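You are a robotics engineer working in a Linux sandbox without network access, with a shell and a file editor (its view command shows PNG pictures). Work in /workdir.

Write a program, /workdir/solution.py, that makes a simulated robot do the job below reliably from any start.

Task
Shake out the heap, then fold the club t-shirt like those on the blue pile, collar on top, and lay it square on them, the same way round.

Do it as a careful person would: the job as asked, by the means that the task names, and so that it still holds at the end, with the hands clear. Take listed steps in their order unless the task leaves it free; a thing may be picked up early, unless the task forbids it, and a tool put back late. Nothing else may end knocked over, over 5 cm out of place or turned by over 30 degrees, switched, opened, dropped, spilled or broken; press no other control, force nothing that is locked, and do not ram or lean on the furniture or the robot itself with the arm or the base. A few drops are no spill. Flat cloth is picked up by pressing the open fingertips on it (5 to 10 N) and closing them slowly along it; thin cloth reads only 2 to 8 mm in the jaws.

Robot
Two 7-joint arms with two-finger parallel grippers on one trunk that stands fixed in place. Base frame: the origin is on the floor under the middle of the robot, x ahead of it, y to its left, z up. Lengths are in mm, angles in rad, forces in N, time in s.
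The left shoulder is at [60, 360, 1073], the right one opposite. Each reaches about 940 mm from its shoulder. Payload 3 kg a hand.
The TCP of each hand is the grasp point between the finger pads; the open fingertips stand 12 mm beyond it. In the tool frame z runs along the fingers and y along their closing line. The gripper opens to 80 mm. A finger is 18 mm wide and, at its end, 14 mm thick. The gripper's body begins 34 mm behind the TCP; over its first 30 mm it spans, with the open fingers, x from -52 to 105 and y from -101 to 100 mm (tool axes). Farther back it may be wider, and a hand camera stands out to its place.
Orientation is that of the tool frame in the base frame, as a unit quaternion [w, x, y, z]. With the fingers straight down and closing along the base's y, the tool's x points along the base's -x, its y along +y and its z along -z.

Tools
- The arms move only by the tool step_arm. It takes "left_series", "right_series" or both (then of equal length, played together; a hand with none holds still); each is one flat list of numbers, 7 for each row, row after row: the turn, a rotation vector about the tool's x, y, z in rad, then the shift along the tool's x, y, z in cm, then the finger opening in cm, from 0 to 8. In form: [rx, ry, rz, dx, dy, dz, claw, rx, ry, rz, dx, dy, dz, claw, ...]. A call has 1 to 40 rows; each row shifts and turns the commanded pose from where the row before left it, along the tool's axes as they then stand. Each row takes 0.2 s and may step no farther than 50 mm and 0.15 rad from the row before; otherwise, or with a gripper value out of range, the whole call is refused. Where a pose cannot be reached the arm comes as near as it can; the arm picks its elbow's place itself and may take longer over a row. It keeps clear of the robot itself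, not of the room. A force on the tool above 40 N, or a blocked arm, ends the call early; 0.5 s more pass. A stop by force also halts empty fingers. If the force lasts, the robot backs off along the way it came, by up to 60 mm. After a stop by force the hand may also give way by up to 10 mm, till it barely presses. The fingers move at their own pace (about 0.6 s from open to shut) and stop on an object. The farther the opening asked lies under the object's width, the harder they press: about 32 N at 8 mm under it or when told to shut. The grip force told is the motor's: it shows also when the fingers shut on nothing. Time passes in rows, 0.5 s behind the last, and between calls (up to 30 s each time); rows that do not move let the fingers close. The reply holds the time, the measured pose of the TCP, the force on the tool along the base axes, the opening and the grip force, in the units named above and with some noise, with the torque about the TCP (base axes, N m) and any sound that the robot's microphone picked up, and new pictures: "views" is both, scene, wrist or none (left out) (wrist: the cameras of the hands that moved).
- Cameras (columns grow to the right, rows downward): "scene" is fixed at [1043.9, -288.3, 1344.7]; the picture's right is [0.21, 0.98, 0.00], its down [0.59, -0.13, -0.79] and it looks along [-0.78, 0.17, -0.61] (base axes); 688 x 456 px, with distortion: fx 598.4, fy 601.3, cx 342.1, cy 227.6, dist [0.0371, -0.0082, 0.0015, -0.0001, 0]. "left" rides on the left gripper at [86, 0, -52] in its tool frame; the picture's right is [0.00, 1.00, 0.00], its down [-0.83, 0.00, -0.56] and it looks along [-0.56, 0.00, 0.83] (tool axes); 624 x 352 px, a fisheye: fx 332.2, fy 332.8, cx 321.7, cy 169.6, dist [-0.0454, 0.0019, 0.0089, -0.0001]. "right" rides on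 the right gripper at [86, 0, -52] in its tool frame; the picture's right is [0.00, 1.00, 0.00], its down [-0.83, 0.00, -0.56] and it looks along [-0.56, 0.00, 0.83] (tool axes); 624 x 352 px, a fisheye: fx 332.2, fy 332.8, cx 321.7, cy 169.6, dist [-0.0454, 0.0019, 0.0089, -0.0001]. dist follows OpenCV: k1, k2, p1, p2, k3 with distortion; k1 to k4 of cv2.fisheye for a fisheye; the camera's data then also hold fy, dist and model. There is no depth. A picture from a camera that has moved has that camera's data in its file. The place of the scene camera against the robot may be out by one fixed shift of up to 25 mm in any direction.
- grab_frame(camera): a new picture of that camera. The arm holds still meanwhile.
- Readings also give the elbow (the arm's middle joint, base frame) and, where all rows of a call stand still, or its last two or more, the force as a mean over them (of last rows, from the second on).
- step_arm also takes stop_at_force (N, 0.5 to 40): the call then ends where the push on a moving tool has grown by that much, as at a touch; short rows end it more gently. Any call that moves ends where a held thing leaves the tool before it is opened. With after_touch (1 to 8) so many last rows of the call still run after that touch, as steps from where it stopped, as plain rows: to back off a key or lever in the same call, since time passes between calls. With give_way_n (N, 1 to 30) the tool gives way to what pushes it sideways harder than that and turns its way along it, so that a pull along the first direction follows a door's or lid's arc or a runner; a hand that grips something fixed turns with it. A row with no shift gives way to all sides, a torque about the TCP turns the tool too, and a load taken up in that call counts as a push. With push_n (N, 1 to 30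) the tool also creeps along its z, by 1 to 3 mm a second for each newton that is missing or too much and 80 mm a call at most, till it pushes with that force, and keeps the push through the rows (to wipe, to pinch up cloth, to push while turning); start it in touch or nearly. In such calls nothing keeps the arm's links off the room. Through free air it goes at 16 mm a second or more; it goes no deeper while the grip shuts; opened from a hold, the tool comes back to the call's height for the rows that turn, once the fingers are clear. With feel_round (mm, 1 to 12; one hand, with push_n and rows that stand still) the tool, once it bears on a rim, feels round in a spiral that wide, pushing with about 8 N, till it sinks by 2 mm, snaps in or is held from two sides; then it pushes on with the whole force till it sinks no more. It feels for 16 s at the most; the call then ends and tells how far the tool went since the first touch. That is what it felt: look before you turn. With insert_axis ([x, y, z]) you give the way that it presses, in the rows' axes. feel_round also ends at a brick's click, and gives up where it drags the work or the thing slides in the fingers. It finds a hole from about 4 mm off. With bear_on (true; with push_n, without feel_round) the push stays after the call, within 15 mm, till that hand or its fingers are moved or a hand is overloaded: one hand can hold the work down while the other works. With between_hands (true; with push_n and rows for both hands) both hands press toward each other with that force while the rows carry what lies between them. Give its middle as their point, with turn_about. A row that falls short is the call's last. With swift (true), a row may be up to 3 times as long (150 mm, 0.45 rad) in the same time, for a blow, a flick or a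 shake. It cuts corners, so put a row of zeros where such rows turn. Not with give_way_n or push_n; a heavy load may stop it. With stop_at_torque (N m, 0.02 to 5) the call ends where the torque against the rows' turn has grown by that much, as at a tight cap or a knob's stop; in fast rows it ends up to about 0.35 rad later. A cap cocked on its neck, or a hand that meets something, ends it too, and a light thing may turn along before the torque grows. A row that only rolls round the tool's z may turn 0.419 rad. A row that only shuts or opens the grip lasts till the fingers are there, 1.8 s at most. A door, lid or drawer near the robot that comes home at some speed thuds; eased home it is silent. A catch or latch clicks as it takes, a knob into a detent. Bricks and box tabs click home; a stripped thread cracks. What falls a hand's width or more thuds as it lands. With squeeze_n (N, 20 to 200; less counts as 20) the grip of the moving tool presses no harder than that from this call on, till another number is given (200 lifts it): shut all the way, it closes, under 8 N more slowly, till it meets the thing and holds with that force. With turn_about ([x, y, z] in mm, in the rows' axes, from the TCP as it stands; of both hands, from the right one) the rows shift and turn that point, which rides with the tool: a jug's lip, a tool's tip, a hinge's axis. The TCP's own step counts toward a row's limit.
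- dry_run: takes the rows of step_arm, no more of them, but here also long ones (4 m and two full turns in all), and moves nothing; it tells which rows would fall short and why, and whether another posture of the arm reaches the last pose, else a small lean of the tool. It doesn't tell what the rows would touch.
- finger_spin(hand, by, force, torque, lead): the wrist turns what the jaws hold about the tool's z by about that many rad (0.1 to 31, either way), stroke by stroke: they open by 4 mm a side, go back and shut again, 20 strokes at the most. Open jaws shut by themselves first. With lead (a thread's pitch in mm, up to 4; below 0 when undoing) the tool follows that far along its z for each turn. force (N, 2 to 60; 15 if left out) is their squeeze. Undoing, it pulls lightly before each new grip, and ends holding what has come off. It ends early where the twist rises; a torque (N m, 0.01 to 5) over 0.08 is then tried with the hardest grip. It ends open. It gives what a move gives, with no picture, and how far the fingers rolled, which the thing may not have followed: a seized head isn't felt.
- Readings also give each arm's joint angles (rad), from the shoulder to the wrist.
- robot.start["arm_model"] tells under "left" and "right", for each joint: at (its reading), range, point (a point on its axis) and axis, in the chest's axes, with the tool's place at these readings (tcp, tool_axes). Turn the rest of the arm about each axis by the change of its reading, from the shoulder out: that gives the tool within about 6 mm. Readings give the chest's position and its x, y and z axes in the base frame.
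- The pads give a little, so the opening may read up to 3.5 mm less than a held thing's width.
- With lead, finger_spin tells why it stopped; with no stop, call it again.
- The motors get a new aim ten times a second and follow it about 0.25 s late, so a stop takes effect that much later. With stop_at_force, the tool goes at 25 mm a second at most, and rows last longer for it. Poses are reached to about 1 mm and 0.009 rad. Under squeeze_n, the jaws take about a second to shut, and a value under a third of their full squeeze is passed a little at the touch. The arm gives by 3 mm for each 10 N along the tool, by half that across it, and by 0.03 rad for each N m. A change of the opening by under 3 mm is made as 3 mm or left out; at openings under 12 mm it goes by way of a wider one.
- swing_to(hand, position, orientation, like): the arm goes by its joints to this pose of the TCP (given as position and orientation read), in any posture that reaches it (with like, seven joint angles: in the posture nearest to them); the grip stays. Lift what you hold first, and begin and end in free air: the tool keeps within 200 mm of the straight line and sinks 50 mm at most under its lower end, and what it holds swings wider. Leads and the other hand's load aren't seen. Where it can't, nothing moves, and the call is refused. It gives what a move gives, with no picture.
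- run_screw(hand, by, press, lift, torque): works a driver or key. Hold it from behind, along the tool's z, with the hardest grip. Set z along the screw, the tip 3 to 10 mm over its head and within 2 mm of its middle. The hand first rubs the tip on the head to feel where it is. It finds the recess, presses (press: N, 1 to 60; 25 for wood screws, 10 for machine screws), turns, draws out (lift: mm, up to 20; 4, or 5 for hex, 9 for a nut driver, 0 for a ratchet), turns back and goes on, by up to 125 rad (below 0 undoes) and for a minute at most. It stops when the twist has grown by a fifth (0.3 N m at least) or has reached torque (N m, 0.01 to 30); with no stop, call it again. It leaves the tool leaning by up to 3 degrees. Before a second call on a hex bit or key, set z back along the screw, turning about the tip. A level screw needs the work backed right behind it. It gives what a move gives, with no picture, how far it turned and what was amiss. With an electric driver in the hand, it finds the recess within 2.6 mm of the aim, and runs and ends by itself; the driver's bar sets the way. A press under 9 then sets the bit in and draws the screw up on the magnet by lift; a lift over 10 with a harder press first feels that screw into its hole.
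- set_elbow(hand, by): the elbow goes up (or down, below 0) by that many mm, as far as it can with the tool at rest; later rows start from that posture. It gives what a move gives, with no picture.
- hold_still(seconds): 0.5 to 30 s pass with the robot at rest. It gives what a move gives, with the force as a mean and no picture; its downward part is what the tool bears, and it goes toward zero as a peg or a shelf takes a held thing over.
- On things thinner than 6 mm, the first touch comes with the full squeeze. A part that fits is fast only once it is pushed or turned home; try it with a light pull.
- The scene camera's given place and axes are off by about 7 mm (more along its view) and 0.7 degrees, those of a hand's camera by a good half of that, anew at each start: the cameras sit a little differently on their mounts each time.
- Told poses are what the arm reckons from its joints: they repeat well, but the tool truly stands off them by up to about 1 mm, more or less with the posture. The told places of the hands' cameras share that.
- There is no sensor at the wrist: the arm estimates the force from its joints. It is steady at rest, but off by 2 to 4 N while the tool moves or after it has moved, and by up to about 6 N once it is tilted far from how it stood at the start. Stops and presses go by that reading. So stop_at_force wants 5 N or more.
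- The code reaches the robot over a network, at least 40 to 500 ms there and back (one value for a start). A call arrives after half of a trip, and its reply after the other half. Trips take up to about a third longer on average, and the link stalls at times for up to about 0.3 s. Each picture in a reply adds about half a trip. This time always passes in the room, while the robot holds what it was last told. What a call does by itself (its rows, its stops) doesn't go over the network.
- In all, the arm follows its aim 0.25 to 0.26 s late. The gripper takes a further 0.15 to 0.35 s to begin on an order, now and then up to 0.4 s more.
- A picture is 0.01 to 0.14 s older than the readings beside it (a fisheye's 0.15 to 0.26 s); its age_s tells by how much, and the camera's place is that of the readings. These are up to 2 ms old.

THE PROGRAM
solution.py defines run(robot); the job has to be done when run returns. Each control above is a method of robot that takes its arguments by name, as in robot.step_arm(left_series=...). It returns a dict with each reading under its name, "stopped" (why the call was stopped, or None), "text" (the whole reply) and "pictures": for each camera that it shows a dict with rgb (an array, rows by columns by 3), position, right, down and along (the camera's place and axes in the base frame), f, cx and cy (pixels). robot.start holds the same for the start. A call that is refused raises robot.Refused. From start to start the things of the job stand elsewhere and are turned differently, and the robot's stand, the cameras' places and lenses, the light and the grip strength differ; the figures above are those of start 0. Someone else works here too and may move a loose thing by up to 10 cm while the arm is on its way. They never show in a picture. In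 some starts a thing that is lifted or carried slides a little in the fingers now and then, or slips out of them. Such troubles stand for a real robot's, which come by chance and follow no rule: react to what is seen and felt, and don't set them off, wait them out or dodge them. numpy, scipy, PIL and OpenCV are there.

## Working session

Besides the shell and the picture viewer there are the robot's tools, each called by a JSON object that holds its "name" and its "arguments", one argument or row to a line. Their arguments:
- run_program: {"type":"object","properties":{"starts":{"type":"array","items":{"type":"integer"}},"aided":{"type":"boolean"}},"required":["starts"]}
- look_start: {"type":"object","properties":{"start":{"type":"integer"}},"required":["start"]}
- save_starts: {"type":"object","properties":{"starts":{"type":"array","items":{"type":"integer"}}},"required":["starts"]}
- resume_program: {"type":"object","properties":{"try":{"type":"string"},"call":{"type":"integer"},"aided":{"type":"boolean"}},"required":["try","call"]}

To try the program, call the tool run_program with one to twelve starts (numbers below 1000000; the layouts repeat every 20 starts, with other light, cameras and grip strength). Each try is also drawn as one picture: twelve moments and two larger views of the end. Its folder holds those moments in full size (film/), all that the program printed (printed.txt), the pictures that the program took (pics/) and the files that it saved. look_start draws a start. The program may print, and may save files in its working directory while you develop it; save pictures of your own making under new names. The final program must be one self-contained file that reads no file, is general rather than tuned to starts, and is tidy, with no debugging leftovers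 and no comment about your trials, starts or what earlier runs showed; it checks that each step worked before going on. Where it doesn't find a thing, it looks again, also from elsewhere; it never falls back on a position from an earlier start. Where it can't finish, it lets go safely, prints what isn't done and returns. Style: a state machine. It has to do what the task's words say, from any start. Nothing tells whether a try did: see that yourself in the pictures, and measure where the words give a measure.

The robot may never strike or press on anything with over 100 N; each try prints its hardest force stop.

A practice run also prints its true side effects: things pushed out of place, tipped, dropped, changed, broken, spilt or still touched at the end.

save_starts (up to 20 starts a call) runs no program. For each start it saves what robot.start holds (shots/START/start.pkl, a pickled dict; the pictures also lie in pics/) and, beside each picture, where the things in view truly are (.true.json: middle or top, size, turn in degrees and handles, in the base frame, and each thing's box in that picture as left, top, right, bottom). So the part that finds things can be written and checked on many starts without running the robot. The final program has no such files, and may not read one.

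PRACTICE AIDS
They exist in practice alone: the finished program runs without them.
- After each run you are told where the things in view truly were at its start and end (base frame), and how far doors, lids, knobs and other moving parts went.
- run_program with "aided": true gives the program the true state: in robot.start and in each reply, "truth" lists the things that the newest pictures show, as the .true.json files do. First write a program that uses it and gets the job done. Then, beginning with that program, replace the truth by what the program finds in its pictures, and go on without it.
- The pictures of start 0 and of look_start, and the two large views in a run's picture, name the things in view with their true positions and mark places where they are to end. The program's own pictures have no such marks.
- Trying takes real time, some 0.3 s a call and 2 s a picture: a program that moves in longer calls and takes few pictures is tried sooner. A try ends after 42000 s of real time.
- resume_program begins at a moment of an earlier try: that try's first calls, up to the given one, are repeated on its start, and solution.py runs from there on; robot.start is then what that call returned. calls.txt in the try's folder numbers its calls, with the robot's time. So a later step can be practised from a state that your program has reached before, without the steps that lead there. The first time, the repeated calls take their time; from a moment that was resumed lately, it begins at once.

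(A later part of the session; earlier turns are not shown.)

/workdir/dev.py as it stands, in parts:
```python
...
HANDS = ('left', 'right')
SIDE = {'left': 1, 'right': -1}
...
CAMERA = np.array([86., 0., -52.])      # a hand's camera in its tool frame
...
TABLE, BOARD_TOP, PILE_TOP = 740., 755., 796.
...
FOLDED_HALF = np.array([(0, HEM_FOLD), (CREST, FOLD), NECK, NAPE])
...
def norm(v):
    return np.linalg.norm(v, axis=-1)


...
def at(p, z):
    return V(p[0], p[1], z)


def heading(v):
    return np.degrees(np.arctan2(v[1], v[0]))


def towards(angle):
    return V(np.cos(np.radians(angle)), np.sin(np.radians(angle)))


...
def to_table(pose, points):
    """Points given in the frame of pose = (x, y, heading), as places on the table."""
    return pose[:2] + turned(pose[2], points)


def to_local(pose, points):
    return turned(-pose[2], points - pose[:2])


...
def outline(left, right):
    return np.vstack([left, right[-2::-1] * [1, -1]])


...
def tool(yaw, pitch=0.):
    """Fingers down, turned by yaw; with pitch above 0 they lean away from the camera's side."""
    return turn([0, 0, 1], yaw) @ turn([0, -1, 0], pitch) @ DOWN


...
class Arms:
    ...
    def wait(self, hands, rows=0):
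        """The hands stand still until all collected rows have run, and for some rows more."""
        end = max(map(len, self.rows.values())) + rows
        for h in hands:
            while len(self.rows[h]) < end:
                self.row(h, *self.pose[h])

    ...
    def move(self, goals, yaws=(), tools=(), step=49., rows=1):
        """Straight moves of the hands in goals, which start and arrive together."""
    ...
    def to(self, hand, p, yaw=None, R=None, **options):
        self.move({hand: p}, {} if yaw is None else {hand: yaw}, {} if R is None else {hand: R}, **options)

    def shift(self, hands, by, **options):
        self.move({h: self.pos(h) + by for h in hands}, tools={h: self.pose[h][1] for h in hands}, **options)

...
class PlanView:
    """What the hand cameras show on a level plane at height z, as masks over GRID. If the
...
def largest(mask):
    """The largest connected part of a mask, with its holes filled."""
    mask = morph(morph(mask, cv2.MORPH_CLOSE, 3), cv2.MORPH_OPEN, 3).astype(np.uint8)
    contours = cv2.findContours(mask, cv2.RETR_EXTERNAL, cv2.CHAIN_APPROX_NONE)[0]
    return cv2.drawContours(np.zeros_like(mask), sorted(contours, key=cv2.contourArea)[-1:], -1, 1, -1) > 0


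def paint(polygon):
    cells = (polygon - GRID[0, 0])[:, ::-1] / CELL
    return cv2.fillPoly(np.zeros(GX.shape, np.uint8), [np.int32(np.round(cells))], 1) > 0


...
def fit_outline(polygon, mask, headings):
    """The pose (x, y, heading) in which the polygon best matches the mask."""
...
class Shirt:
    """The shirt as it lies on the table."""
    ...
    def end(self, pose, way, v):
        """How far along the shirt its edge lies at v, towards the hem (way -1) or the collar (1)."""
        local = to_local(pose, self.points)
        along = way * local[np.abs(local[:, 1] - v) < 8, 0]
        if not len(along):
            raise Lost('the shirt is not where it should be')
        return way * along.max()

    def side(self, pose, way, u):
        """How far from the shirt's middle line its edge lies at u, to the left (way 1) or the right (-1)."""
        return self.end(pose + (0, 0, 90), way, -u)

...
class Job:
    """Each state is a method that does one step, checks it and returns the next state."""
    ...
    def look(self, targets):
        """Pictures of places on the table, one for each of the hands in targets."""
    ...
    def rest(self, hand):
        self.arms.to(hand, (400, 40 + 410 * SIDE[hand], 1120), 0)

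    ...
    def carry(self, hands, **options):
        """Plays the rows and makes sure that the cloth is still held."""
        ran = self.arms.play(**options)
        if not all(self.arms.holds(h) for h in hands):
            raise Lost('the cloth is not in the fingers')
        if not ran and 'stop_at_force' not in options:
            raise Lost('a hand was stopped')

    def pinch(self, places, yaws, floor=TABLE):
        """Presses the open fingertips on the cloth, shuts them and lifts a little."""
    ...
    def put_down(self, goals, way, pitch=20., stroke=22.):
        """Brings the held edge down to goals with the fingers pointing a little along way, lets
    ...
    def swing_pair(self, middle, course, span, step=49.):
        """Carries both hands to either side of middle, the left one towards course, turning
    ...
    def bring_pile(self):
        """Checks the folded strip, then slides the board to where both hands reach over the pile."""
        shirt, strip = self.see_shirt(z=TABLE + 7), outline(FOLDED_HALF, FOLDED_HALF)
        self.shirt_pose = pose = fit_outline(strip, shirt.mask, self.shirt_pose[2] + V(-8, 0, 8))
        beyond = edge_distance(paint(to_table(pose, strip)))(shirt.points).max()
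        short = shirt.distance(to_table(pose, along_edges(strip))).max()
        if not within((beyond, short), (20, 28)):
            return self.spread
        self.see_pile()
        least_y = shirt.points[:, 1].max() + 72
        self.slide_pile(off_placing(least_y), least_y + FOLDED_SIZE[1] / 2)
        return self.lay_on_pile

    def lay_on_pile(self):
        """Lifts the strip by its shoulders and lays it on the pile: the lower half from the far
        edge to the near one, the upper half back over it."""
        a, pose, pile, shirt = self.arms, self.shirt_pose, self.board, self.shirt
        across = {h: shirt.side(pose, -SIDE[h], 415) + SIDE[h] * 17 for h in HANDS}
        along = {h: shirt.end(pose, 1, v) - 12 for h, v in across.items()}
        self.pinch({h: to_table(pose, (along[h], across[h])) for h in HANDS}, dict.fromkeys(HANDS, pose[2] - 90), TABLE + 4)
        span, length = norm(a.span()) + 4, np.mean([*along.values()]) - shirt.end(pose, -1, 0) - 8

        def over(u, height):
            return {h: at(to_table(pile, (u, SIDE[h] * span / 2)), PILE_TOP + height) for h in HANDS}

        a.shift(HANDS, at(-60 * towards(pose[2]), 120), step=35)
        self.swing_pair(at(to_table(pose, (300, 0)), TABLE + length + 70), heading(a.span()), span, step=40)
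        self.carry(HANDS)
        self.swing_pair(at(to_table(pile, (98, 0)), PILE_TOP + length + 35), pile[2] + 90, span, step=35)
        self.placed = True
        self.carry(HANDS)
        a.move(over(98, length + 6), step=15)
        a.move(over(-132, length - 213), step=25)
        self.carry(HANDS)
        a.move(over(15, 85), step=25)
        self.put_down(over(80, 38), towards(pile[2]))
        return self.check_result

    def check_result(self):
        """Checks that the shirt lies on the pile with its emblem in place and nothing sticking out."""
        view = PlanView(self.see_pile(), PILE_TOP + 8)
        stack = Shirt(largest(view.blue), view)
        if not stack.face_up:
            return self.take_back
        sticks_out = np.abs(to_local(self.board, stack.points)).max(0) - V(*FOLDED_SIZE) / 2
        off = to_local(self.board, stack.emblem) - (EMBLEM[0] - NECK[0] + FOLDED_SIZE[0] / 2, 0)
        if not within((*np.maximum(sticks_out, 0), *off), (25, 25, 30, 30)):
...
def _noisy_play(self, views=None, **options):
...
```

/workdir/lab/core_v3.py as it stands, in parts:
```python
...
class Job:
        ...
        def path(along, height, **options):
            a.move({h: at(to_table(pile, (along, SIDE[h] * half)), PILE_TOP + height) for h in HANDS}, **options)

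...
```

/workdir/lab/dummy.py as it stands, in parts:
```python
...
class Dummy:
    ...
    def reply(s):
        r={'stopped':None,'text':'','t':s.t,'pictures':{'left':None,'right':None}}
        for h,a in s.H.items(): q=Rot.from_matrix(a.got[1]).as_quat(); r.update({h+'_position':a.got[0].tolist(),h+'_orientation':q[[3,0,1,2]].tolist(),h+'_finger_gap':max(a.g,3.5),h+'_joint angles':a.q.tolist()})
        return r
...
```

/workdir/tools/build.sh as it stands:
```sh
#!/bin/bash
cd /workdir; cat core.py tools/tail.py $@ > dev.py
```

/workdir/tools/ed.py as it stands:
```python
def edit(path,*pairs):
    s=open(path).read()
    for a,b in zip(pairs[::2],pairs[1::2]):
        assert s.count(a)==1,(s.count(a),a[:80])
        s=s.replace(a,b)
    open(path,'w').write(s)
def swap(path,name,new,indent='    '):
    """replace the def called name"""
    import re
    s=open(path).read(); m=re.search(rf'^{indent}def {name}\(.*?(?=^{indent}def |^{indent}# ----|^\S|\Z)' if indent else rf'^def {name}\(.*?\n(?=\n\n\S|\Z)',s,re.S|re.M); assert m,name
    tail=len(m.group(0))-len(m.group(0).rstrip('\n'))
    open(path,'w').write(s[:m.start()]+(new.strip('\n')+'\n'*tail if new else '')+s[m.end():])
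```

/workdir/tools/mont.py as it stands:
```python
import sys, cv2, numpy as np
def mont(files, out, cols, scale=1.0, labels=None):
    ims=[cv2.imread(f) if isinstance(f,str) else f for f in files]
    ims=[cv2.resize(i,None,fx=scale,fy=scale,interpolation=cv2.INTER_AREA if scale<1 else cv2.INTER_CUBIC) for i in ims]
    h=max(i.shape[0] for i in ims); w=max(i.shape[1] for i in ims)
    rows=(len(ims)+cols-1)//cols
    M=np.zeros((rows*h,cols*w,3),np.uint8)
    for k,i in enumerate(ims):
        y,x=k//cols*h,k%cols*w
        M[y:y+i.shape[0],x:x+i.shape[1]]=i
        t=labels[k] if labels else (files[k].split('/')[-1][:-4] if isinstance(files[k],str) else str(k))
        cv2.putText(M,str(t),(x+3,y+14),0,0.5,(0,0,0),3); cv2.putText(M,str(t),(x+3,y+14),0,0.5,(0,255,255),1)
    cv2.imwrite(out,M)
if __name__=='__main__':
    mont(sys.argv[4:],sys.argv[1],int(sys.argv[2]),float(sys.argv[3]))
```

View /workdir/view/a.png

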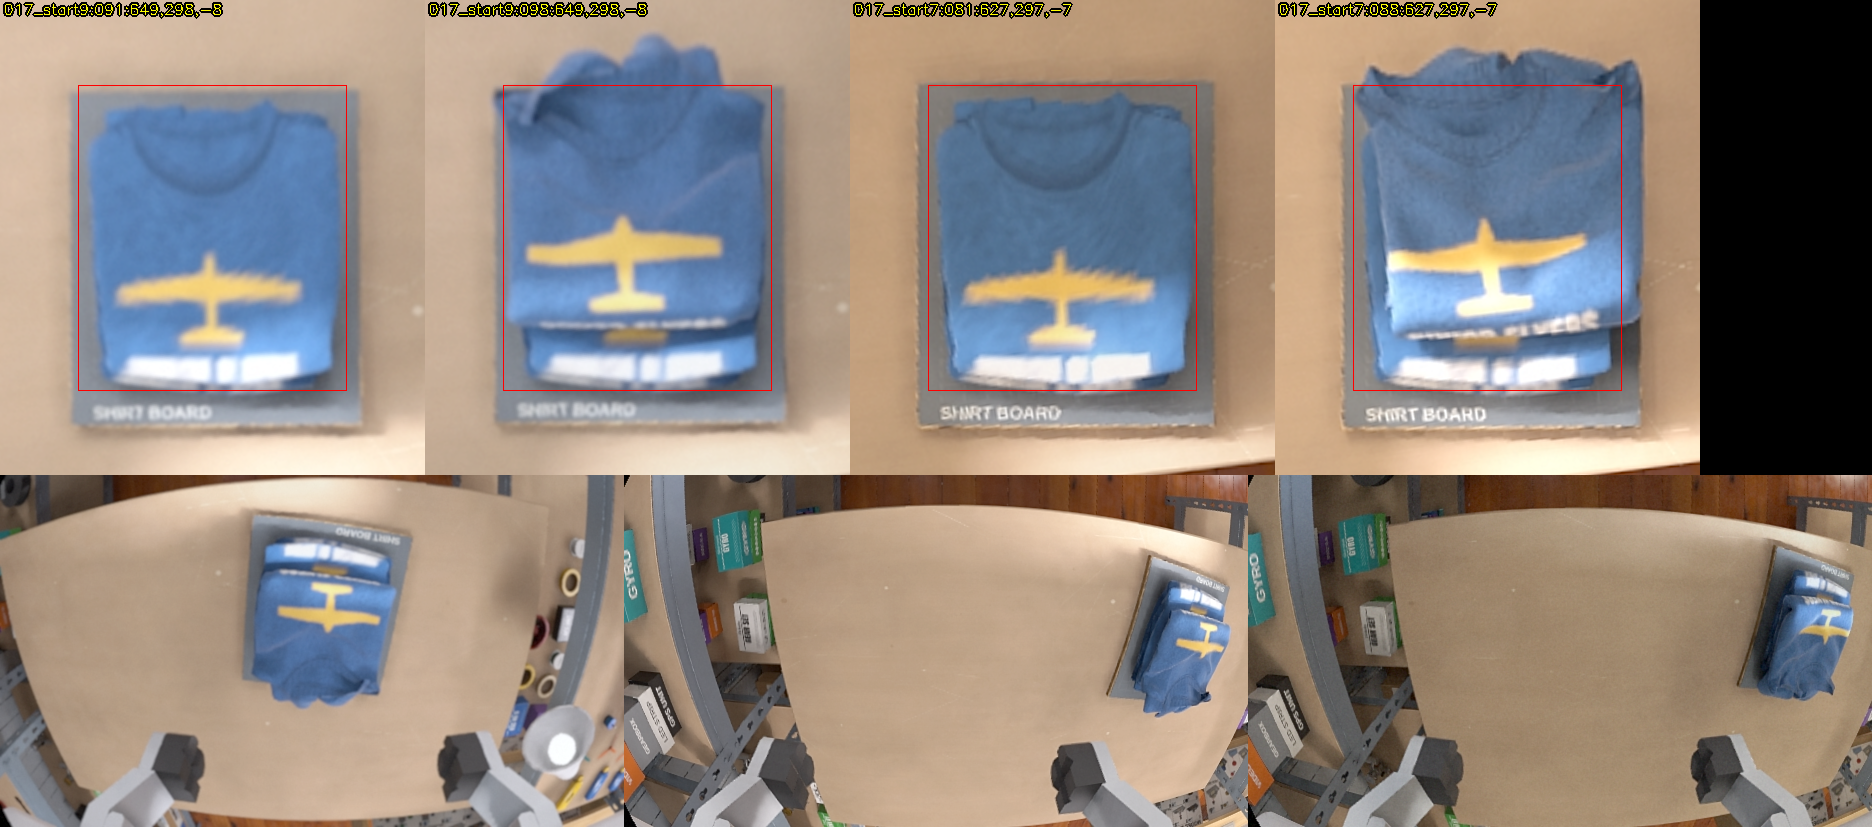

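```bash
cd /workdir; ls runs; sed -n 58,68p runs/017_start9/calls.txt | cut -c1-150
cat > tools/exp.py <<'E'


def _tell(j, name=''):
    for t in j.arms.reply.get('truth') or []:
        if t['name'] == 'club t-shirt':
            f = lambda p: [*np.round(to_local(j.board, V(*p[:2]))).astype(int).tolist(), int(p[2] - PILE_TOP)]
            print('   T', name, 'hands', *[f(j.arms.reply[h + '_position']) for h in HANDS], 'hem', *map(f, t['own_corners'][:2]), 'slv', *map(f, t['own_corners'][2:]), 'nape', f(t['neck']), 'mid', f(t['centre']),
                  'box', *map(f, t.get('corners', [])), 'top', t.get('top_z', 0) - PILE_TOP, {k: v for k, v in t.items() if k not in ('name', 'own_corners', 'neck', 'centre', 'corners', 'top_z', 'box')})
        elif name == 'end' and 'shirt' in t['name']: print('   ', t['name'], t['centre'], t['yaw'] + 90)


def closeups(j):
    a, b = j.arms, j.board
    j.rest('right'); a.gap['left'] = 80.
    for cam, yaw, pitch in ((at(b, PILE_TOP + 330), -90, -34), (at(b[:2] + (-10, -300), PILE_TOP + 130), 90, 32), (at(b[:2] + (-230, 0), PILE_TOP + 200), 0, 12)):
        R = tool(yaw, pitch); a.to('left', cam - R @ CAMERA + (0, 0, 60), yaw, R); a.to('left', cam - R @ CAMERA, yaw, R); a.wait(['left'], 1); a.play(views='wrist')
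    _tell(j, 'end')


def run(robot):
    j = Job(robot); a = j.arms; _noisy_play.t0 = 999
    j.home, j.board = V(649, 134, -25), V(649, 298, -8)
    view = PlanView([robot.start['pictures'][h] for h in HANDS], TABLE + 7, j.board)
    j.shirt = Shirt(largest(view.blue), view)
    j.shirt_pose = fit_outline(outline(FOLDED_HALF, FOLDED_HALF), j.shirt.mask, V(82, 90, 98)); print(j.shirt_pose)
    play = a.play
    def told(**k):
        r = play(**k); _tell(j); return r
    a.play = told
    j.lay_on_pile()
    a.play = play
    closeups(j)
E
cat > lab/ck.py <<'E'
import sys,types; sys.path[:0]=['/workdir','/workdir/lab']
import dev as m, numpy as np
from dummy import Dummy
V=m.V
for board in [(649,298,-8)]:
    r=Dummy(); j=m.Job(r); a=j.arms
    j.look({'left':(600,300),'right':(600,-190)})
    pose=V(545,-400,90); mask=m.paint(m.to_table(pose,m.outline(m.FOLDED_HALF,m.FOLDED_HALF)))
    j.shirt=m.Shirt(mask,types.SimpleNamespace(yellow=mask&False)); j.shirt_pose=pose; j.board=V(*board); r.log.clear()
    j.lay_on_pile(); m.closeups(j); print(*r.log)
E
python3 - <<'E'
import sys; sys.path.insert(0,'tools')
from ed import *
swap('core.py','lay_on_pile','''
    def lay_on_pile(self):
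        """Lifts the strip by its shoulders and lays it on the pile: the lower half from the far
        edge to the near one, the upper half back over it."""
        a, pose, pile, shirt = self.arms, self.shirt_pose, self.board, self.shirt
        across = {h: shirt.side(pose, -SIDE[h], 415) + SIDE[h] * 17 for h in HANDS}
        along = min(shirt.end(pose, 1, v) for v in across.values()) - 12
        self.pinch({h: to_table(pose, (along, across[h])) for h in HANDS}, dict.fromkeys(HANDS, pose[2] - 90), TABLE + 4)
        span, length = norm(a.span()) + 4, along - shirt.end(pose, -1, 0) - 8

        def over(u, height):
            return {h: at(to_table(pile, (u, SIDE[h] * span / 2)), PILE_TOP + height) for h in HANDS}

        a.shift(HANDS, at(-60 * towards(pose[2]), 120), step=35)
        self.swing_pair(at(to_table(pose, (300, 0)), TABLE + length + 70), heading(a.span()), span, step=40)
        self.carry(HANDS)
        self.swing_pair(at(to_table(pile, (70, 0)), PILE_TOP + length + 35), pile[2] + 90, span, step=35)
        self.placed = True
        self.carry(HANDS)
        a.move(over(70, length + 6), step=15)
        self.carry(HANDS)
        a.move(over(-45, length - 100), step=25)
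        self.carry(HANDS)
        a.move(over(-160, length - 205), step=25)
        self.carry(HANDS)
        a.move(over(-85, 160), step=25)
        self.carry(HANDS)
        a.move(over(-10, 85), step=25)
        self.carry(HANDS)
        self.put_down(over(50, 34), towards(pile[2]), stroke=50)
        self.carry([])
        return self.check_result
''')
E
tools/build.sh tools/exp.py; python3 lab/ck.py | cut -c1-200 | tail -15
```

```text
002_start3
003_start3
004_start0
004_start1
004_start2
004_start3
005_start6
005_start9
006_start11
006_start18
007_start0
008_start0
009_start11
009_start18
010_start0
010_start11
011_start1
011_start4
012_start1
013_start4
014_start4
015_start4
016_start20
016_start22
016_start26
016_start28
016_start29
016_start30
016_start35
016_start38
017_start7
017_start9
exp006.py
58 255.7 s step_arm
59 259.0 s step_arm
60 264.6 s step_arm
61 269.1 s step_arm
62 272.1 s step_arm
63 275.5 s step_arm
64 282.4 s step_arm
65 286.2 s step_arm
66 290.5 s step_arm
67 294.4 s step_arm
68 298.0 s step_arm
 #3 pinch n18 6+0.6 l[635,58,778]e0 g3.5 q0.2,-0.2,0.6 r[455,58,781]e0 g3.5 q-0.3,-0.8,0.2 
 #4 lay_on_pi n14 10+0.6 l[637,-100,1260]e0 g3.5 q0.2,-0.1,1.3 r[453,-100,1260]e0 g3.5 q-0.1,-0.5,1.0 
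 #5 lay_on_pi n17 14+0.6 l[731,379,1281]e0 g3.5 q-0.2,0.1,1.6 r[706,197,1281]e0 g3.5 q-0.1,0.1,0.6 
 #6 lay_on_pi n2 15+0.6 l[731,379,1252]e0 g3.5 q-0.2,0.1,1.6 r[706,197,1252]e0 g3.5 q-0.1,0.1,0.6 
 #7 lay_on_pi n7 17+0.6 l[617,395,1146]e0 g3.5 q-0.1,-0.0,1.3 r[592,213,1146]e0 g3.5 q-0.1,0.1,1.1 
 #8 lay_on_pi n7 19+0.6 l[503,411,1041]e0 g3.5 q-0.1,-0.0,1.0 r[478,229,1041]e0 g3.5 q0.0,0.2,0.8 
 #9 lay_on_pi n5 20+0.6 l[578,401,956]e0 g3.5 q-0.1,0.0,0.8 r[552,219,956]e0 g3.5 q0.0,0.2,0.8 
 #10 lay_on_pi n5 22+0.6 l[652,391,881]e0 g3.5 q-0.1,0.0,0.7 r[626,208,881]e0 g3.5 q-0.0,0.2,0.7 
 #11 put_down n3 23+0.6 l[711,382,830]e0 g3.5 q0.1,0.2,0.2 r[686,200,830]e0 g3.5 q-0.3,0.1,0.3 
 #12 lay_on_pi n8 25+0.6 l[766,375,926]e0 g32.0 q-0.0,0.1,0.4 r[740,192,926]e0 g32.0 q-0.4,-0.1,0.4 
== lay_on_pile -> check_result t25 r0
 #14 closeups n41 35+1.2 l[649,256,1035]e0 g80.0 q0.2,-0.6,1.3 r[400,-370,1120]e0 g32.0 q-0.2,-0.2,1.3 
 #15 closeups n25 40+0.6 l[639,98,927]e0 g80.0 q-1.0,0.2,1.2 
 #16 closeups n15 44+0.6 l[514,298,963]e0 g80.0 q-0.9,-0.5,0.5 
[n18 cl27@9 LOW749] [n14 cl34@8 Y-544] [n17 cl24@9 Y-537] [n2 cl70@0] [n7 cl23@5] [n7 cl23@1] [n5 cl23@0] [n5 cl23@3] [n3 cl23@1] [n8 cl21@3] [n40 cl26@0] [n1 cl363@0] [n25 cl244@21] [n15 cl274@0]
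```

```bash
cd /workdir; cp dev.py solution.py
```

```text
(no output)
```

{"name": "resume_program", "arguments": {
  "try": "017_start9",
  "call": 63,
  "aided": true
}}

```text
start 9: the program ran to its end; ended at 326 s after 13 calls; force stops 0; side effects: shirt board was pushed out of place; picture: runs/018_start9/film.png
truly, at the start (base frame, mm): club t-shirt middle [639.0, -200.0, 775.0], its own corners (two of the hem, then the upper outer ends) [[558.0, -196.0, 742.0], [634.0, -177.0, 741.0], [655.0, -298.0, 741.0], [578.0, -127.0, 743.0]], the middle of its top edge [730.0, -253.0, 741.0], 17% lying open; folded club t-shirt middle [651.0, 132.0, 786.0], turned -113.0 degrees; folded club t-shirt middle [650.0, 140.0, 765.0], turned -116.0 degrees; shirt board middle [649.0, 134.0, 747.0], turned -115.0 degrees; parts box middle [452.0, -683.0, 1012.0], turned -178.0 degrees; parts box middle [461.0, -677.0, 972.0], turned -177.0 degrees; parts box middle [685.0, -681.0, 1050.0], turned -178.0 degrees; parts box middle [689.0, -678.0, 1002.0], turned -179.0 degrees; parts box middle [682.0, -684.0, 967.0], turned -180.0 degrees
truly, at the end (base frame, mm): club t-shirt middle [659.0, 304.0, 813.0], its own corners (two of the hem, then the upper outer ends) [[770.0, 297.0, 805.0], [773.0, 268.0, 806.0], [631.0, 253.0, 805.0], [650.0, 382.0, 810.0]], the middle of its top edge [755.0, 312.0, 828.0], 25% lying open; folded club t-shirt middle [655.0, 297.0, 786.0], turned -97.0 degrees; folded club t-shirt middle [653.0, 295.0, 765.0], turned -99.0 degrees; shirt board middle [653.0, 299.0, 747.0], turned -98.0 degrees
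, 19, 319] mid [-13, 3, 155] box [111, -79, 14] [125, 70, 3] [-66, 97, 327] [-70, -92, 332] top 342.0 {'lies_open': 0.21}
 #6 told n7 301+1.4 l[502,405,1027]e2 g2.4 q0.0,0.0,0.9 r[478,233,1027]e1 g2.0 q-0.2,0.4,0.8 
   T  hands [-161, 85, 231] [-160, -88, 231] hem [113, 11, 14] [117, -13, 22] slv [-91, -77, 127] [-106, 83, 115] nape [-209, 18, 211] mid [-79, 3, 82] box [111, -75, 15] [129, 66, 13] [-181, 97, 222] [-186, -89, 221] top 238.0 {'lies_open': 0.33}
 #7 told n5 303+1.4 l[576,394,956]e2 g2.4 q0.0,0.0,0.8 r[551,224,956]e1 g2.0 q-0.2,0.5,0.7 
   T  hands [-85, 85, 159] [-86, -87, 159] hem [113, 11, 14] [116, -13, 21] slv [-49, -60, 40] [-60, 83, 32] nape [-135, 18, 142] mid [-60, 4, 42] box [111, -75, 15] [129, 66, 14] [-137, 91, 3] [-123, -94, 22] top 166.0 {'lies_open': 0.26}
 #8 told n5 306+2.1 l[650,384,880]e2 g2.4 q0.0,-0.0,0.7 r[626,213,880]e1 g2.0 q-0.2,0.4,0.6 
   T  hands [-11, 86, 84] [-11, -87, 83] hem [113, 11, 14] [116, -13, 21] slv [-48, -52, 9] [-44, 74, 14] nape [-55, 18, 78] mid [-40, 3, 23] box [110, -74, 15] [129, 66, 14] [-129, 97, 12] [-116, -95, 17] top 95.0 {'lies_open': 0.27}
 #9 told n3 309+2.1 l[710,375,829]e3 g2.4 q0.1,0.1,0.2 r[686,204,829]e1 g2.0 q-0.4,0.3,0.3 
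   T  hands [50, 84, 32] [49, -87, 33] hem [113, 14, 15] [117, -14, 20] slv [-25, -51, 10] [-27, 76, 11] nape [26, 16, 36] mid [-9, 3, 17] box [111, -77, 14] [129, 67, 14] [-102, 98, 13] [-112, -68, 15] top 57.0 {'lies_open': 0.24}
 #10 told n8 313+2.4 l[765,368,925]e2 g32.6 q0.1,0.1,0.4 r[740,197,925]e1 g32.0 q-0.6,0.3,0.4 
   T  hands [105, 86, 128] [105, -87, 129] hem [120, 15, 11] [127, -12, 12] slv [-12, -47, 9] [-11, 83, 15] nape [85, 21, 83] mid [9, 7, 24] box [125, -73, 9] [137, 70, 7] [-85, 96, 21] [-101, -67, 21] top 127.0 {'lies_open': 0.24}
== lay_on_pile -> check_result t313 r4298
 #12 closeups n42 318+-3.3 l[765,366,926]e194 g79.9 q0.1,0.1,0.4 r[482,-228,1070]e172 g32.0 q-0.8,-0.4,1.1 in row 15 (right hand): the arm was blocked (forearm on someth
 #13 closeups n10 321+0.9 l[638,99,928]e2 g79.9 q-0.7,-0.0,1.2 
 #14 closeups n15 325+1.0 l[513,299,963]e1 g79.9 q-0.9,-0.5,0.5 
   T end hands [-135, -18, 167] [-93, -543, 274] hem [120, 16, 9] [127, -12, 10] slv [-12, -47, 9] [-11, 83, 14] nape [103, 29, 32] mid [9, 7, 17] box [126, -74, 9] [105, 126, 27] [-86, 97, 20] [-101, -67, 21] top 51.0 {'lies_open': 0.25}
    folded club t-shirt [655.0, 297.0, 786.0] -7.0
    folded club t-shirt [653.0, 295.0, 765.0] -9.0
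    shirt board [653.0, 299.0, 747.0] -8.0
```

```bash
cd /workdir; cut -c1-260 runs/018_start9/printed.txt | sed 's/, /,/g'; ls runs/018_start9/pics | grep png | tr '\n' ' '; cat > tools/last.py <<'E'
# last.py RUN : the three closeups
import sys,glob,cv2,numpy as np
rows=[]
for r in sys.argv[1:]:
    F=sorted(glob.glob(f'/workdir/runs/{r}*/pics/*_left.png'))[-3:]
    rows.append(np.concatenate([np.uint8(255*(cv2.imread(f)[::-1,::-1]/255)**.8) for f in F],1))
cv2.imwrite('/workdir/view/a.png',np.concatenate(rows))
E
python3 - <<'E'
import glob,cv2,numpy as np
F=sorted(glob.glob('/workdir/runs/018_start9/pics/*.png'))
I=[(f[-13:],cv2.imread(f)) for f in F]
import sys; sys.path.insert(0,'/workdir/tools')
from mont import mont
S=[(n,cv2.resize(i,(468,264))) for n,i in I if ('right' in n and n[-13:-10].strip('/')>='') ]
mont([s[1] for s in S],'/workdir/view/b.png',4,1,[s[0] for s in S])
E
python3 tools/last.py 018
```

```text
[ 542.76680212 -396.26636772   88.80990057]
 #1 told n18 282+3.3 l[632,50,779]e3 g2.4 q0.3,-0.3,0.6 r[461,56,780]e2 g2.0 q-0.3,-1.0,0.2 
   T  hands [18,-247,-17] [-152,-266,-15] hem [17,-679,-34] [-28,-677,-48] slv [-25,-280,-49] [18,-283,-27] nape [-52,-213,-50] mid [-39,-429,-48] box [-101,-690,-46] [75,-678,-49] [2,-196,-29] [-166,-251,-25] top -13.0 {'lies_open': 0.
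   T  hands [18,-247,-17] [-152,-266,-15] hem [17,-679,-34] [-28,-677,-48] slv [-25,-280,-49] [18,-283,-27] nape [-52,-213,-50] mid [-39,-429,-48] box [-101,-690,-46] [75,-678,-49] [2,-196,-29] [-166,-251,-25] top -13.0 {'lies_open': 0.
 #2 told n14 287+2.2 l[637,-98,1247]e1 g2.4 q0.4,-0.2,1.4 r[462,-95,1246]e1 g2.0 q-0.1,-0.6,1.0 
   T  hands [43,-394,451] [-130,-415,450] hem [-30,-426,8] [-32,-435,14] slv [-10,-394,390] [43,-424,342] nape [-28,-355,433] mid [-34,-406,255] box [33,-446,49] [30,-341,447] [-136,-392,441] [-143,-416,444] top 456.0 {'lies_open': 0.1}
 #3 told n17 293+2.1 l[731,374,1266]e2 g2.4 q0.0,0.0,1.6 r[706,201,1267]e1 g2.0 q-0.3,0.3,0.6 
   T  hands [71,87,470] [70,-88,470] hem [96,13,28] [110,5,35] slv [75,29,402] [97,88,346] nape [25,21,446] mid [76,6,274] box [83,-96,449] [106,85,335] [22,75,472] [49,-89,455] top 475.0 {'lies_open': 0.1}
 #4 told n2 295+2.1 l[731,374,1238]e1 g2.4 q0.0,0.0,1.6 r[706,201,1237]e2 g2.0 q-0.3,0.3,0.6 
   T  hands [71,87,441] [70,-88,441] hem [110,11,2] [123,6,8] slv [75,29,373] [96,86,317] nape [25,20,418] mid [78,4,246] box [104,-82,215] [128,62,34] [51,98,432] [48,-90,427] top 447.0 {'lies_open': 0.11}
 #5 told n7 298+1.4 l[616,390,1132]e1 g2.4 q-0.0,0.0,1.2 r[592,218,1132]e1 g2.0 q-0.3,0.3,1.0 
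   T  hands [-45,86,335] [-45,-87,336] hem [115,7,9] [119,-16,16] slv [-26,15,247] [-12,87,212] nape [-94,19,319] mid [-13,3,155] box [111,-79,14] [125,70,3] [-66,97,327] [-70,-92,332] top 342.0 {'lies_open': 0.21}
 #6 told n7 301+1.4 l[502,405,1027]e2 g2.4 q0.0,0.0,0.9 r[478,233,1027]e1 g2.0 q-0.2,0.4,0.8 
   T  hands [-161,85,231] [-160,-88,231] hem [113,11,14] [117,-13,22] slv [-91,-77,127] [-106,83,115] nape [-209,18,211] mid [-79,3,82] box [111,-75,15] [129,66,13] [-181,97,222] [-186,-89,221] top 238.0 {'lies_open': 0.33}
 #7 told n5 303+1.4 l[576,394,956]e2 g2.4 q0.0,0.0,0.8 r[551,224,956]e1 g2.0 q-0.2,0.5,0.7 
   T  hands [-85,85,159] [-86,-87,159] hem [113,11,14] [116,-13,21] slv [-49,-60,40] [-60,83,32] nape [-135,18,142] mid [-60,4,42] box [111,-75,15] [129,66,14] [-137,91,3] [-123,-94,22] top 166.0 {'lies_open': 0.26}
 #8 told n5 306+2.1 l[650,384,880]e2 g2.4 q0.0,-0.0,0.7 r[626,213,880]e1 g2.0 q-0.2,0.4,0.6 
   T  hands [-11,86,84] [-11,-87,83] hem [113,11,14] [116,-13,21] slv [-48,-52,9] [-44,74,14] nape [-55,18,78] mid [-40,3,23] box [110,-74,15] [129,66,14] [-129,97,12] [-116,-95,17] top 95.0 {'lies_open': 0.27}
 #9 told n3 309+2.1 l[710,375,829]e3 g2.4 q0.1,0.1,0.2 r[686,204,829]e1 g2.0 q-0.4,0.3,0.3 
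   T  hands [50,84,32] [49,-87,33] hem [113,14,15] [117,-14,20] slv [-25,-51,10] [-27,76,11] nape [26,16,36] mid [-9,3,17] box [111,-77,14] [129,67,14] [-102,98,13] [-112,-68,15] top 57.0 {'lies_open': 0.24}
 #10 told n8 313+2.4 l[765,368,925]e2 g32.6 q0.1,0.1,0.4 r[740,197,925]e1 g32.0 q-0.6,0.3,0.4 
   T  hands [105,86,128] [105,-87,129] hem [120,15,11] [127,-12,12] slv [-12,-47,9] [-11,83,15] nape [85,21,83] mid [9,7,24] box [125,-73,9] [137,70,7] [-85,96,21] [-101,-67,21] top 127.0 {'lies_open': 0.24}
== lay_on_pile -> check_result t313 r4298
 #12 closeups n42 318+-3.3 l[765,366,926]e194 g79.9 q0.1,0.1,0.4 r[482,-228,1070]e172 g32.0 q-0.8,-0.4,1.1 in row 15 (right hand): the arm was blocked (forearm on someth
 #13 closeups n10 321+0.9 l[638,99,928]e2 g79.9 q-0.7,-0.0,1.2 
 #14 closeups n15 325+1.0 l[513,299,963]e1 g79.9 q-0.9,-0.5,0.5 
   T end hands [-135,-18,167] [-93,-543,274] hem [120,16,9] [127,-12,10] slv [-12,-47,9] [-11,83,14] nape [103,29,32] mid [9,7,17] box [126,-74,9] [105,126,27] [-86,97,20] [-101,-67,21] top 51.0 {'lies_open': 0.25}
    folded club t-shirt [655.0,297.0,786.0] -7.0
    folded club t-shirt [653.0,295.0,765.0] -9.0
    shirt board [653.0,299.0,747.0] -8.0
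092_left.png 092_right.png 093_left.png 093_right.png 093_scene.png 094_left.png 094_right.png 094_scene.png 095_left.png 095_right.png 095_scene.png 096_left.png 096_right.png 096_scene.png 097_left.png 097_right.png 097_scene.png 098_left.png 098_right.png 098_scene.png 099_left.png 099_right.png 099_scene.png 100_left.png 100_right.png 100_scene.png 101_left.png 101_right.png 101_scene.png 102_left.png 102_right.png 102_scene.png 104_left.png 105_left.png 
```

View /workdir/view/a.png

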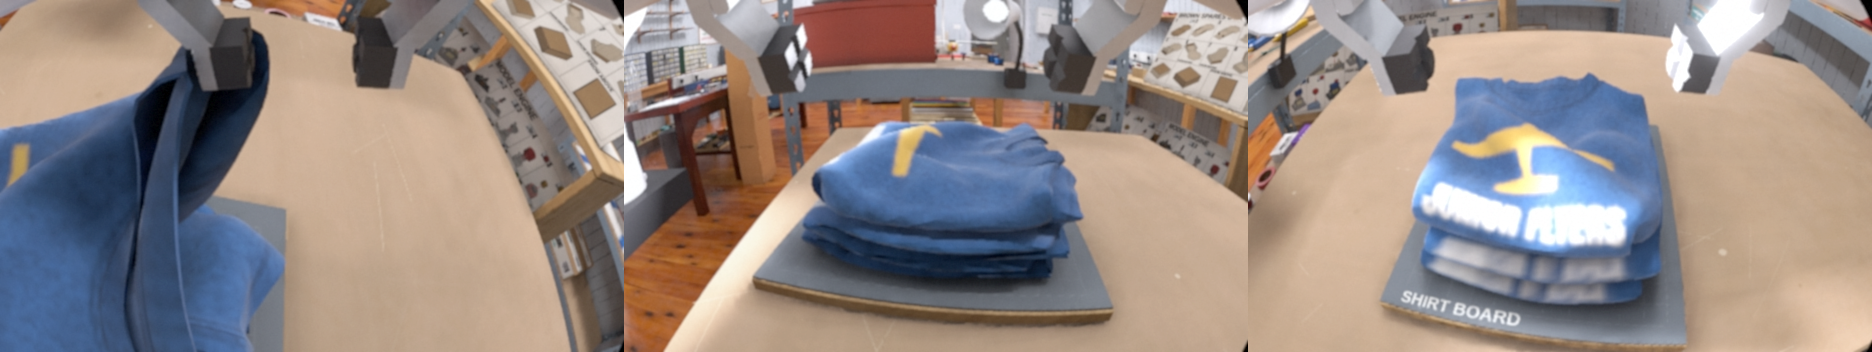

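View /workdir/view/b.png

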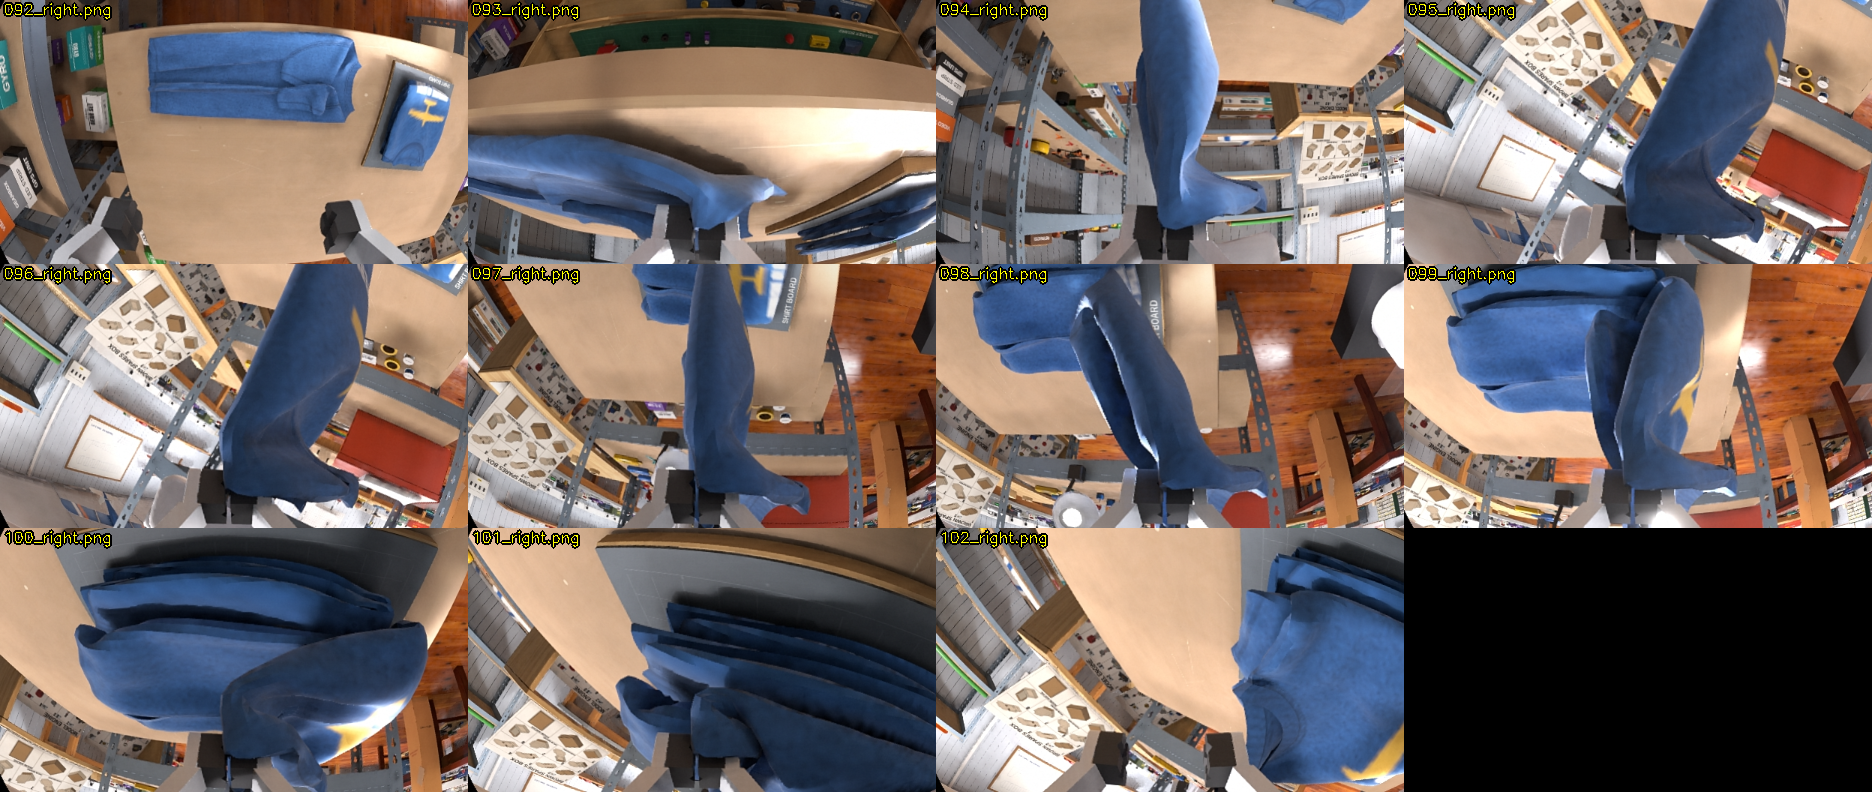

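```bash
cd /workdir; cat sim/kin.py | head -60; grep -h 'blocked' runs/01*/printed.txt | cut -c1-220; grep 'r\[' runs/017_start9/printed.txt | sed -n '/#79/,/#96/p' | sed 's/ l\[[^r]*//' | cut -c1-90
```

```text
import numpy as np, pickle
from scipy.spatial.transform import Rotation as Rot
MODEL=pickle.load(open('/workdir/shots/0/start.pkl','rb'))['arm_model']; CHEST=np.array([0,0,1073.])
def rodr(a,t):
    K=np.array([[0,-a[2],a[1]],[a[2],0,-a[0]],[-a[1],a[0],0]]); return np.eye(3)+np.sin(t)*K+(1-np.cos(t))*K@K
class Arm:
    def __init__(s,h):
        m=MODEL[h]; s.at=np.array(m['at']); s.P=np.array(m['point'])+CHEST; s.ax=np.array(m['axis']); s.ax/=np.linalg.norm(s.ax,axis=1)[:,None]
        s.tcp=np.array(m['tcp'])+CHEST; s.R0=Rot.from_matrix(np.array(m['tool_axes']).T).as_matrix(); s.lo,s.hi=np.array(m['range']).T
    def fk(s,q):
        R=np.eye(3); t=np.zeros(3); P=np.empty((7,3)); A=np.empty((7,3))
        for i in range(7):
            P[i]=R@s.P[i]+t; A[i]=R@s.ax[i]; Q=rodr(A[i],q[i]-s.at[i]); R=Q@R; t=Q@(t-P[i])+P[i]
        return R@s.tcp+t,R@s.R0,P,A
    def ik(s,q,p,R,n=25):
        q=np.array(q,float)
        for it in range(n):
            p0,R0,P,A=s.fk(q); e=np.r_[(p-p0)/300,Rot.from_matrix(R@R0.T).as_rotvec()]
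            if np.abs(e).max()<5e-4 and it: break
            J=np.r_[np.cross(A,p0-P).T/300,A.T]; w=np.clip(np.minimum(q-s.lo,s.hi-q)/.25,.05,1); Jw=J*w
            Ji=w[:,None]*(Jw.T@np.linalg.inv(Jw@Jw.T+2e-3*np.eye(6))); g=np.zeros(7)
            if it==0: g[2]=-.08*q[2]; g+=.5*(np.maximum(s.lo+.3-q,0)-np.maximum(q-s.hi+.3,0))
            dq=Ji@e+g-Ji@(J@g); q=np.clip(q+dq*min(1,.3/np.abs(dq).max()),s.lo,s.hi); q[3]=max(q[3],.5)
        p0,R0,P,A=s.fk(q); return q,np.linalg.norm(p-p0),Rot.from_matrix(R@R0.T).magnitude()
    def balls(s,q):
        p,R,P,A=s.fk(q); B=[]
        for a,b,r in((P[0],P[2],65),(P[2],P[3],65),(P[3],P[4],60),(P[4],P[6]-R[:,2]*0,55),(p-R[:,2]*280,p-R[:,2]*120,50)):
            B+=[np.r_[a+(b-a)*u,r] for u in np.linspace(0,1,6)]
        B+=[np.r_[p+R@[0,y,-66],34] for y in(-68,-34,0,34,68)]+[np.r_[p+R@[80,0,-58],28],np.r_[p+R@[45,0,-66],30],np.r_[p+R@[0,0,-12],22]]
        return np.array(B)
ARMS={h:Arm(h) for h in('left','right')}
def clearance(ql,qr):
    a,b=ARMS['left'].balls(ql),ARMS['right'].balls(qr); w=[p-200*R[:,2] for p,R,_,_ in(ARMS['left'].fk(ql),ARMS['right'].fk(qr))]
    return min((np.linalg.norm(a[:,None,:3]-b[None,:,:3],axis=2)-a[:,3,None]-b[:,3]).min(),np.linalg.norm(w[0]-w[1])-220)
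 #36 shake n10 176+-0.6 l[449,167,1121]e32 g5.9 q0.1,1.2 r[452,-384,1121]e30 g3.7 q-0.3,1.3 in row 3 (right hand): the arm was blocked; the commanded pose
 #40 pinch n19 189+-0.7 l[540,27,1211]e465 g44.0 q0.1,1.7 r[459,-310,1153]e90 g79.9 q-0.2,1.4 in row 5 (right hand): the arm was blocked (forearm on somethi
 #43 pinch n19 196+-0.7 l[538,30,1213]e467 g44.0 q0.1,1.7 r[446,-323,1148]e71 g79.9 q-0.2,1.4 in row 5 (right hand): the arm was blocked (forearm on somethi
 #46 pinch n19 202+-0.5 l[539,28,1212]e466 g44.0 q0.1,1.7 r[426,-343,1134]e40 g79.9 q-0.2,1.3 in row 6 (right hand): the arm was blocked; the commanded pose
 #49 pinch n19 209+-1.0 l[539,32,1210]e463 g44.0 q0.1,1.7 r[403,-366,1122]e6 g79.9 q-0.3,1.3 in row 7 (right hand): the arm was blocked; the commanded pose
 #66 shake n10 279+-0.4 l[404,129,1251]e80 g4.4 q0.2,1.5 r[408,-241,1249]e78 g3.3 q-0.2,1.6 in row 4 (right hand): the arm was blocked (forearm on somethi
 #94 shake n10 426+0.3 l[453,153,1119]e30 g3.7 q0.3,0.1,1.2 r[454,-374,1120]e28 g6.5 q-0.5,-0.3,1.2 in row 3 (right hand): the arm was blocked; the commanded pose
 #12 closeups n42 318+-3.3 l[765,366,926]e194 g79.9 q0.1,0.1,0.4 r[482,-228,1070]e172 g32.0 q-0.8,-0.4,1.1 in row 15 (right hand): the arm was blocked (forearm on someth
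 #79 pinch n19 358+1.7r[399,-369,1120]e1 g79.9 q-0.0,-0.0,1.3 in row 18 (left hand): the f
 #84 look n7 375+1.0 r[540,-180,1211]e2 g79.9 q0.2,0.1,1.6 
 #85 pinch n35 388+6.5r[670,-56,772]e3 g7.1 q-0.4,0.5,0.8 
 #86 hang_from n17 393+0.9 r[631,-109,1368]e2 g6.8 q-0.3,0.1,1.7 
 #87 shake n9 397+2.0 r[631,-110,1368]e2 g6.8 q-0.4,0.1,1.7 
 #88 hang_from n25 403+1.6 r[798,-423,831]e3 g6.5 q-0.4,0.4,1.0 
 #91 pinch n14 417+5.9r[798,-423,830]e3 g6.5 q-0.4,0.4,1.0 
 #92 hang n11 420+0.9r[480,-337,1130]e1 g6.5 q-0.5,-0.3,1.2 
 #93 hang n5 423+2.0r[480,-382,1130]e23 g6.8 q-0.6,-0.3,1.3 in row 4 (right hand): the for
 #94 shake n10 426+0.3r[454,-374,1120]e28 g6.5 q-0.5,-0.3,1.2 in row 3 (right hand): the a
 #95 lay_down n19 430+1.0r[530,-375,801]e2 g6.5 q-0.4,0.4,0.4 
 #96 lay_down n3 432+1.4r[531,-374,891]e1 g39.4 q-0.6,0.1,0.6 
```

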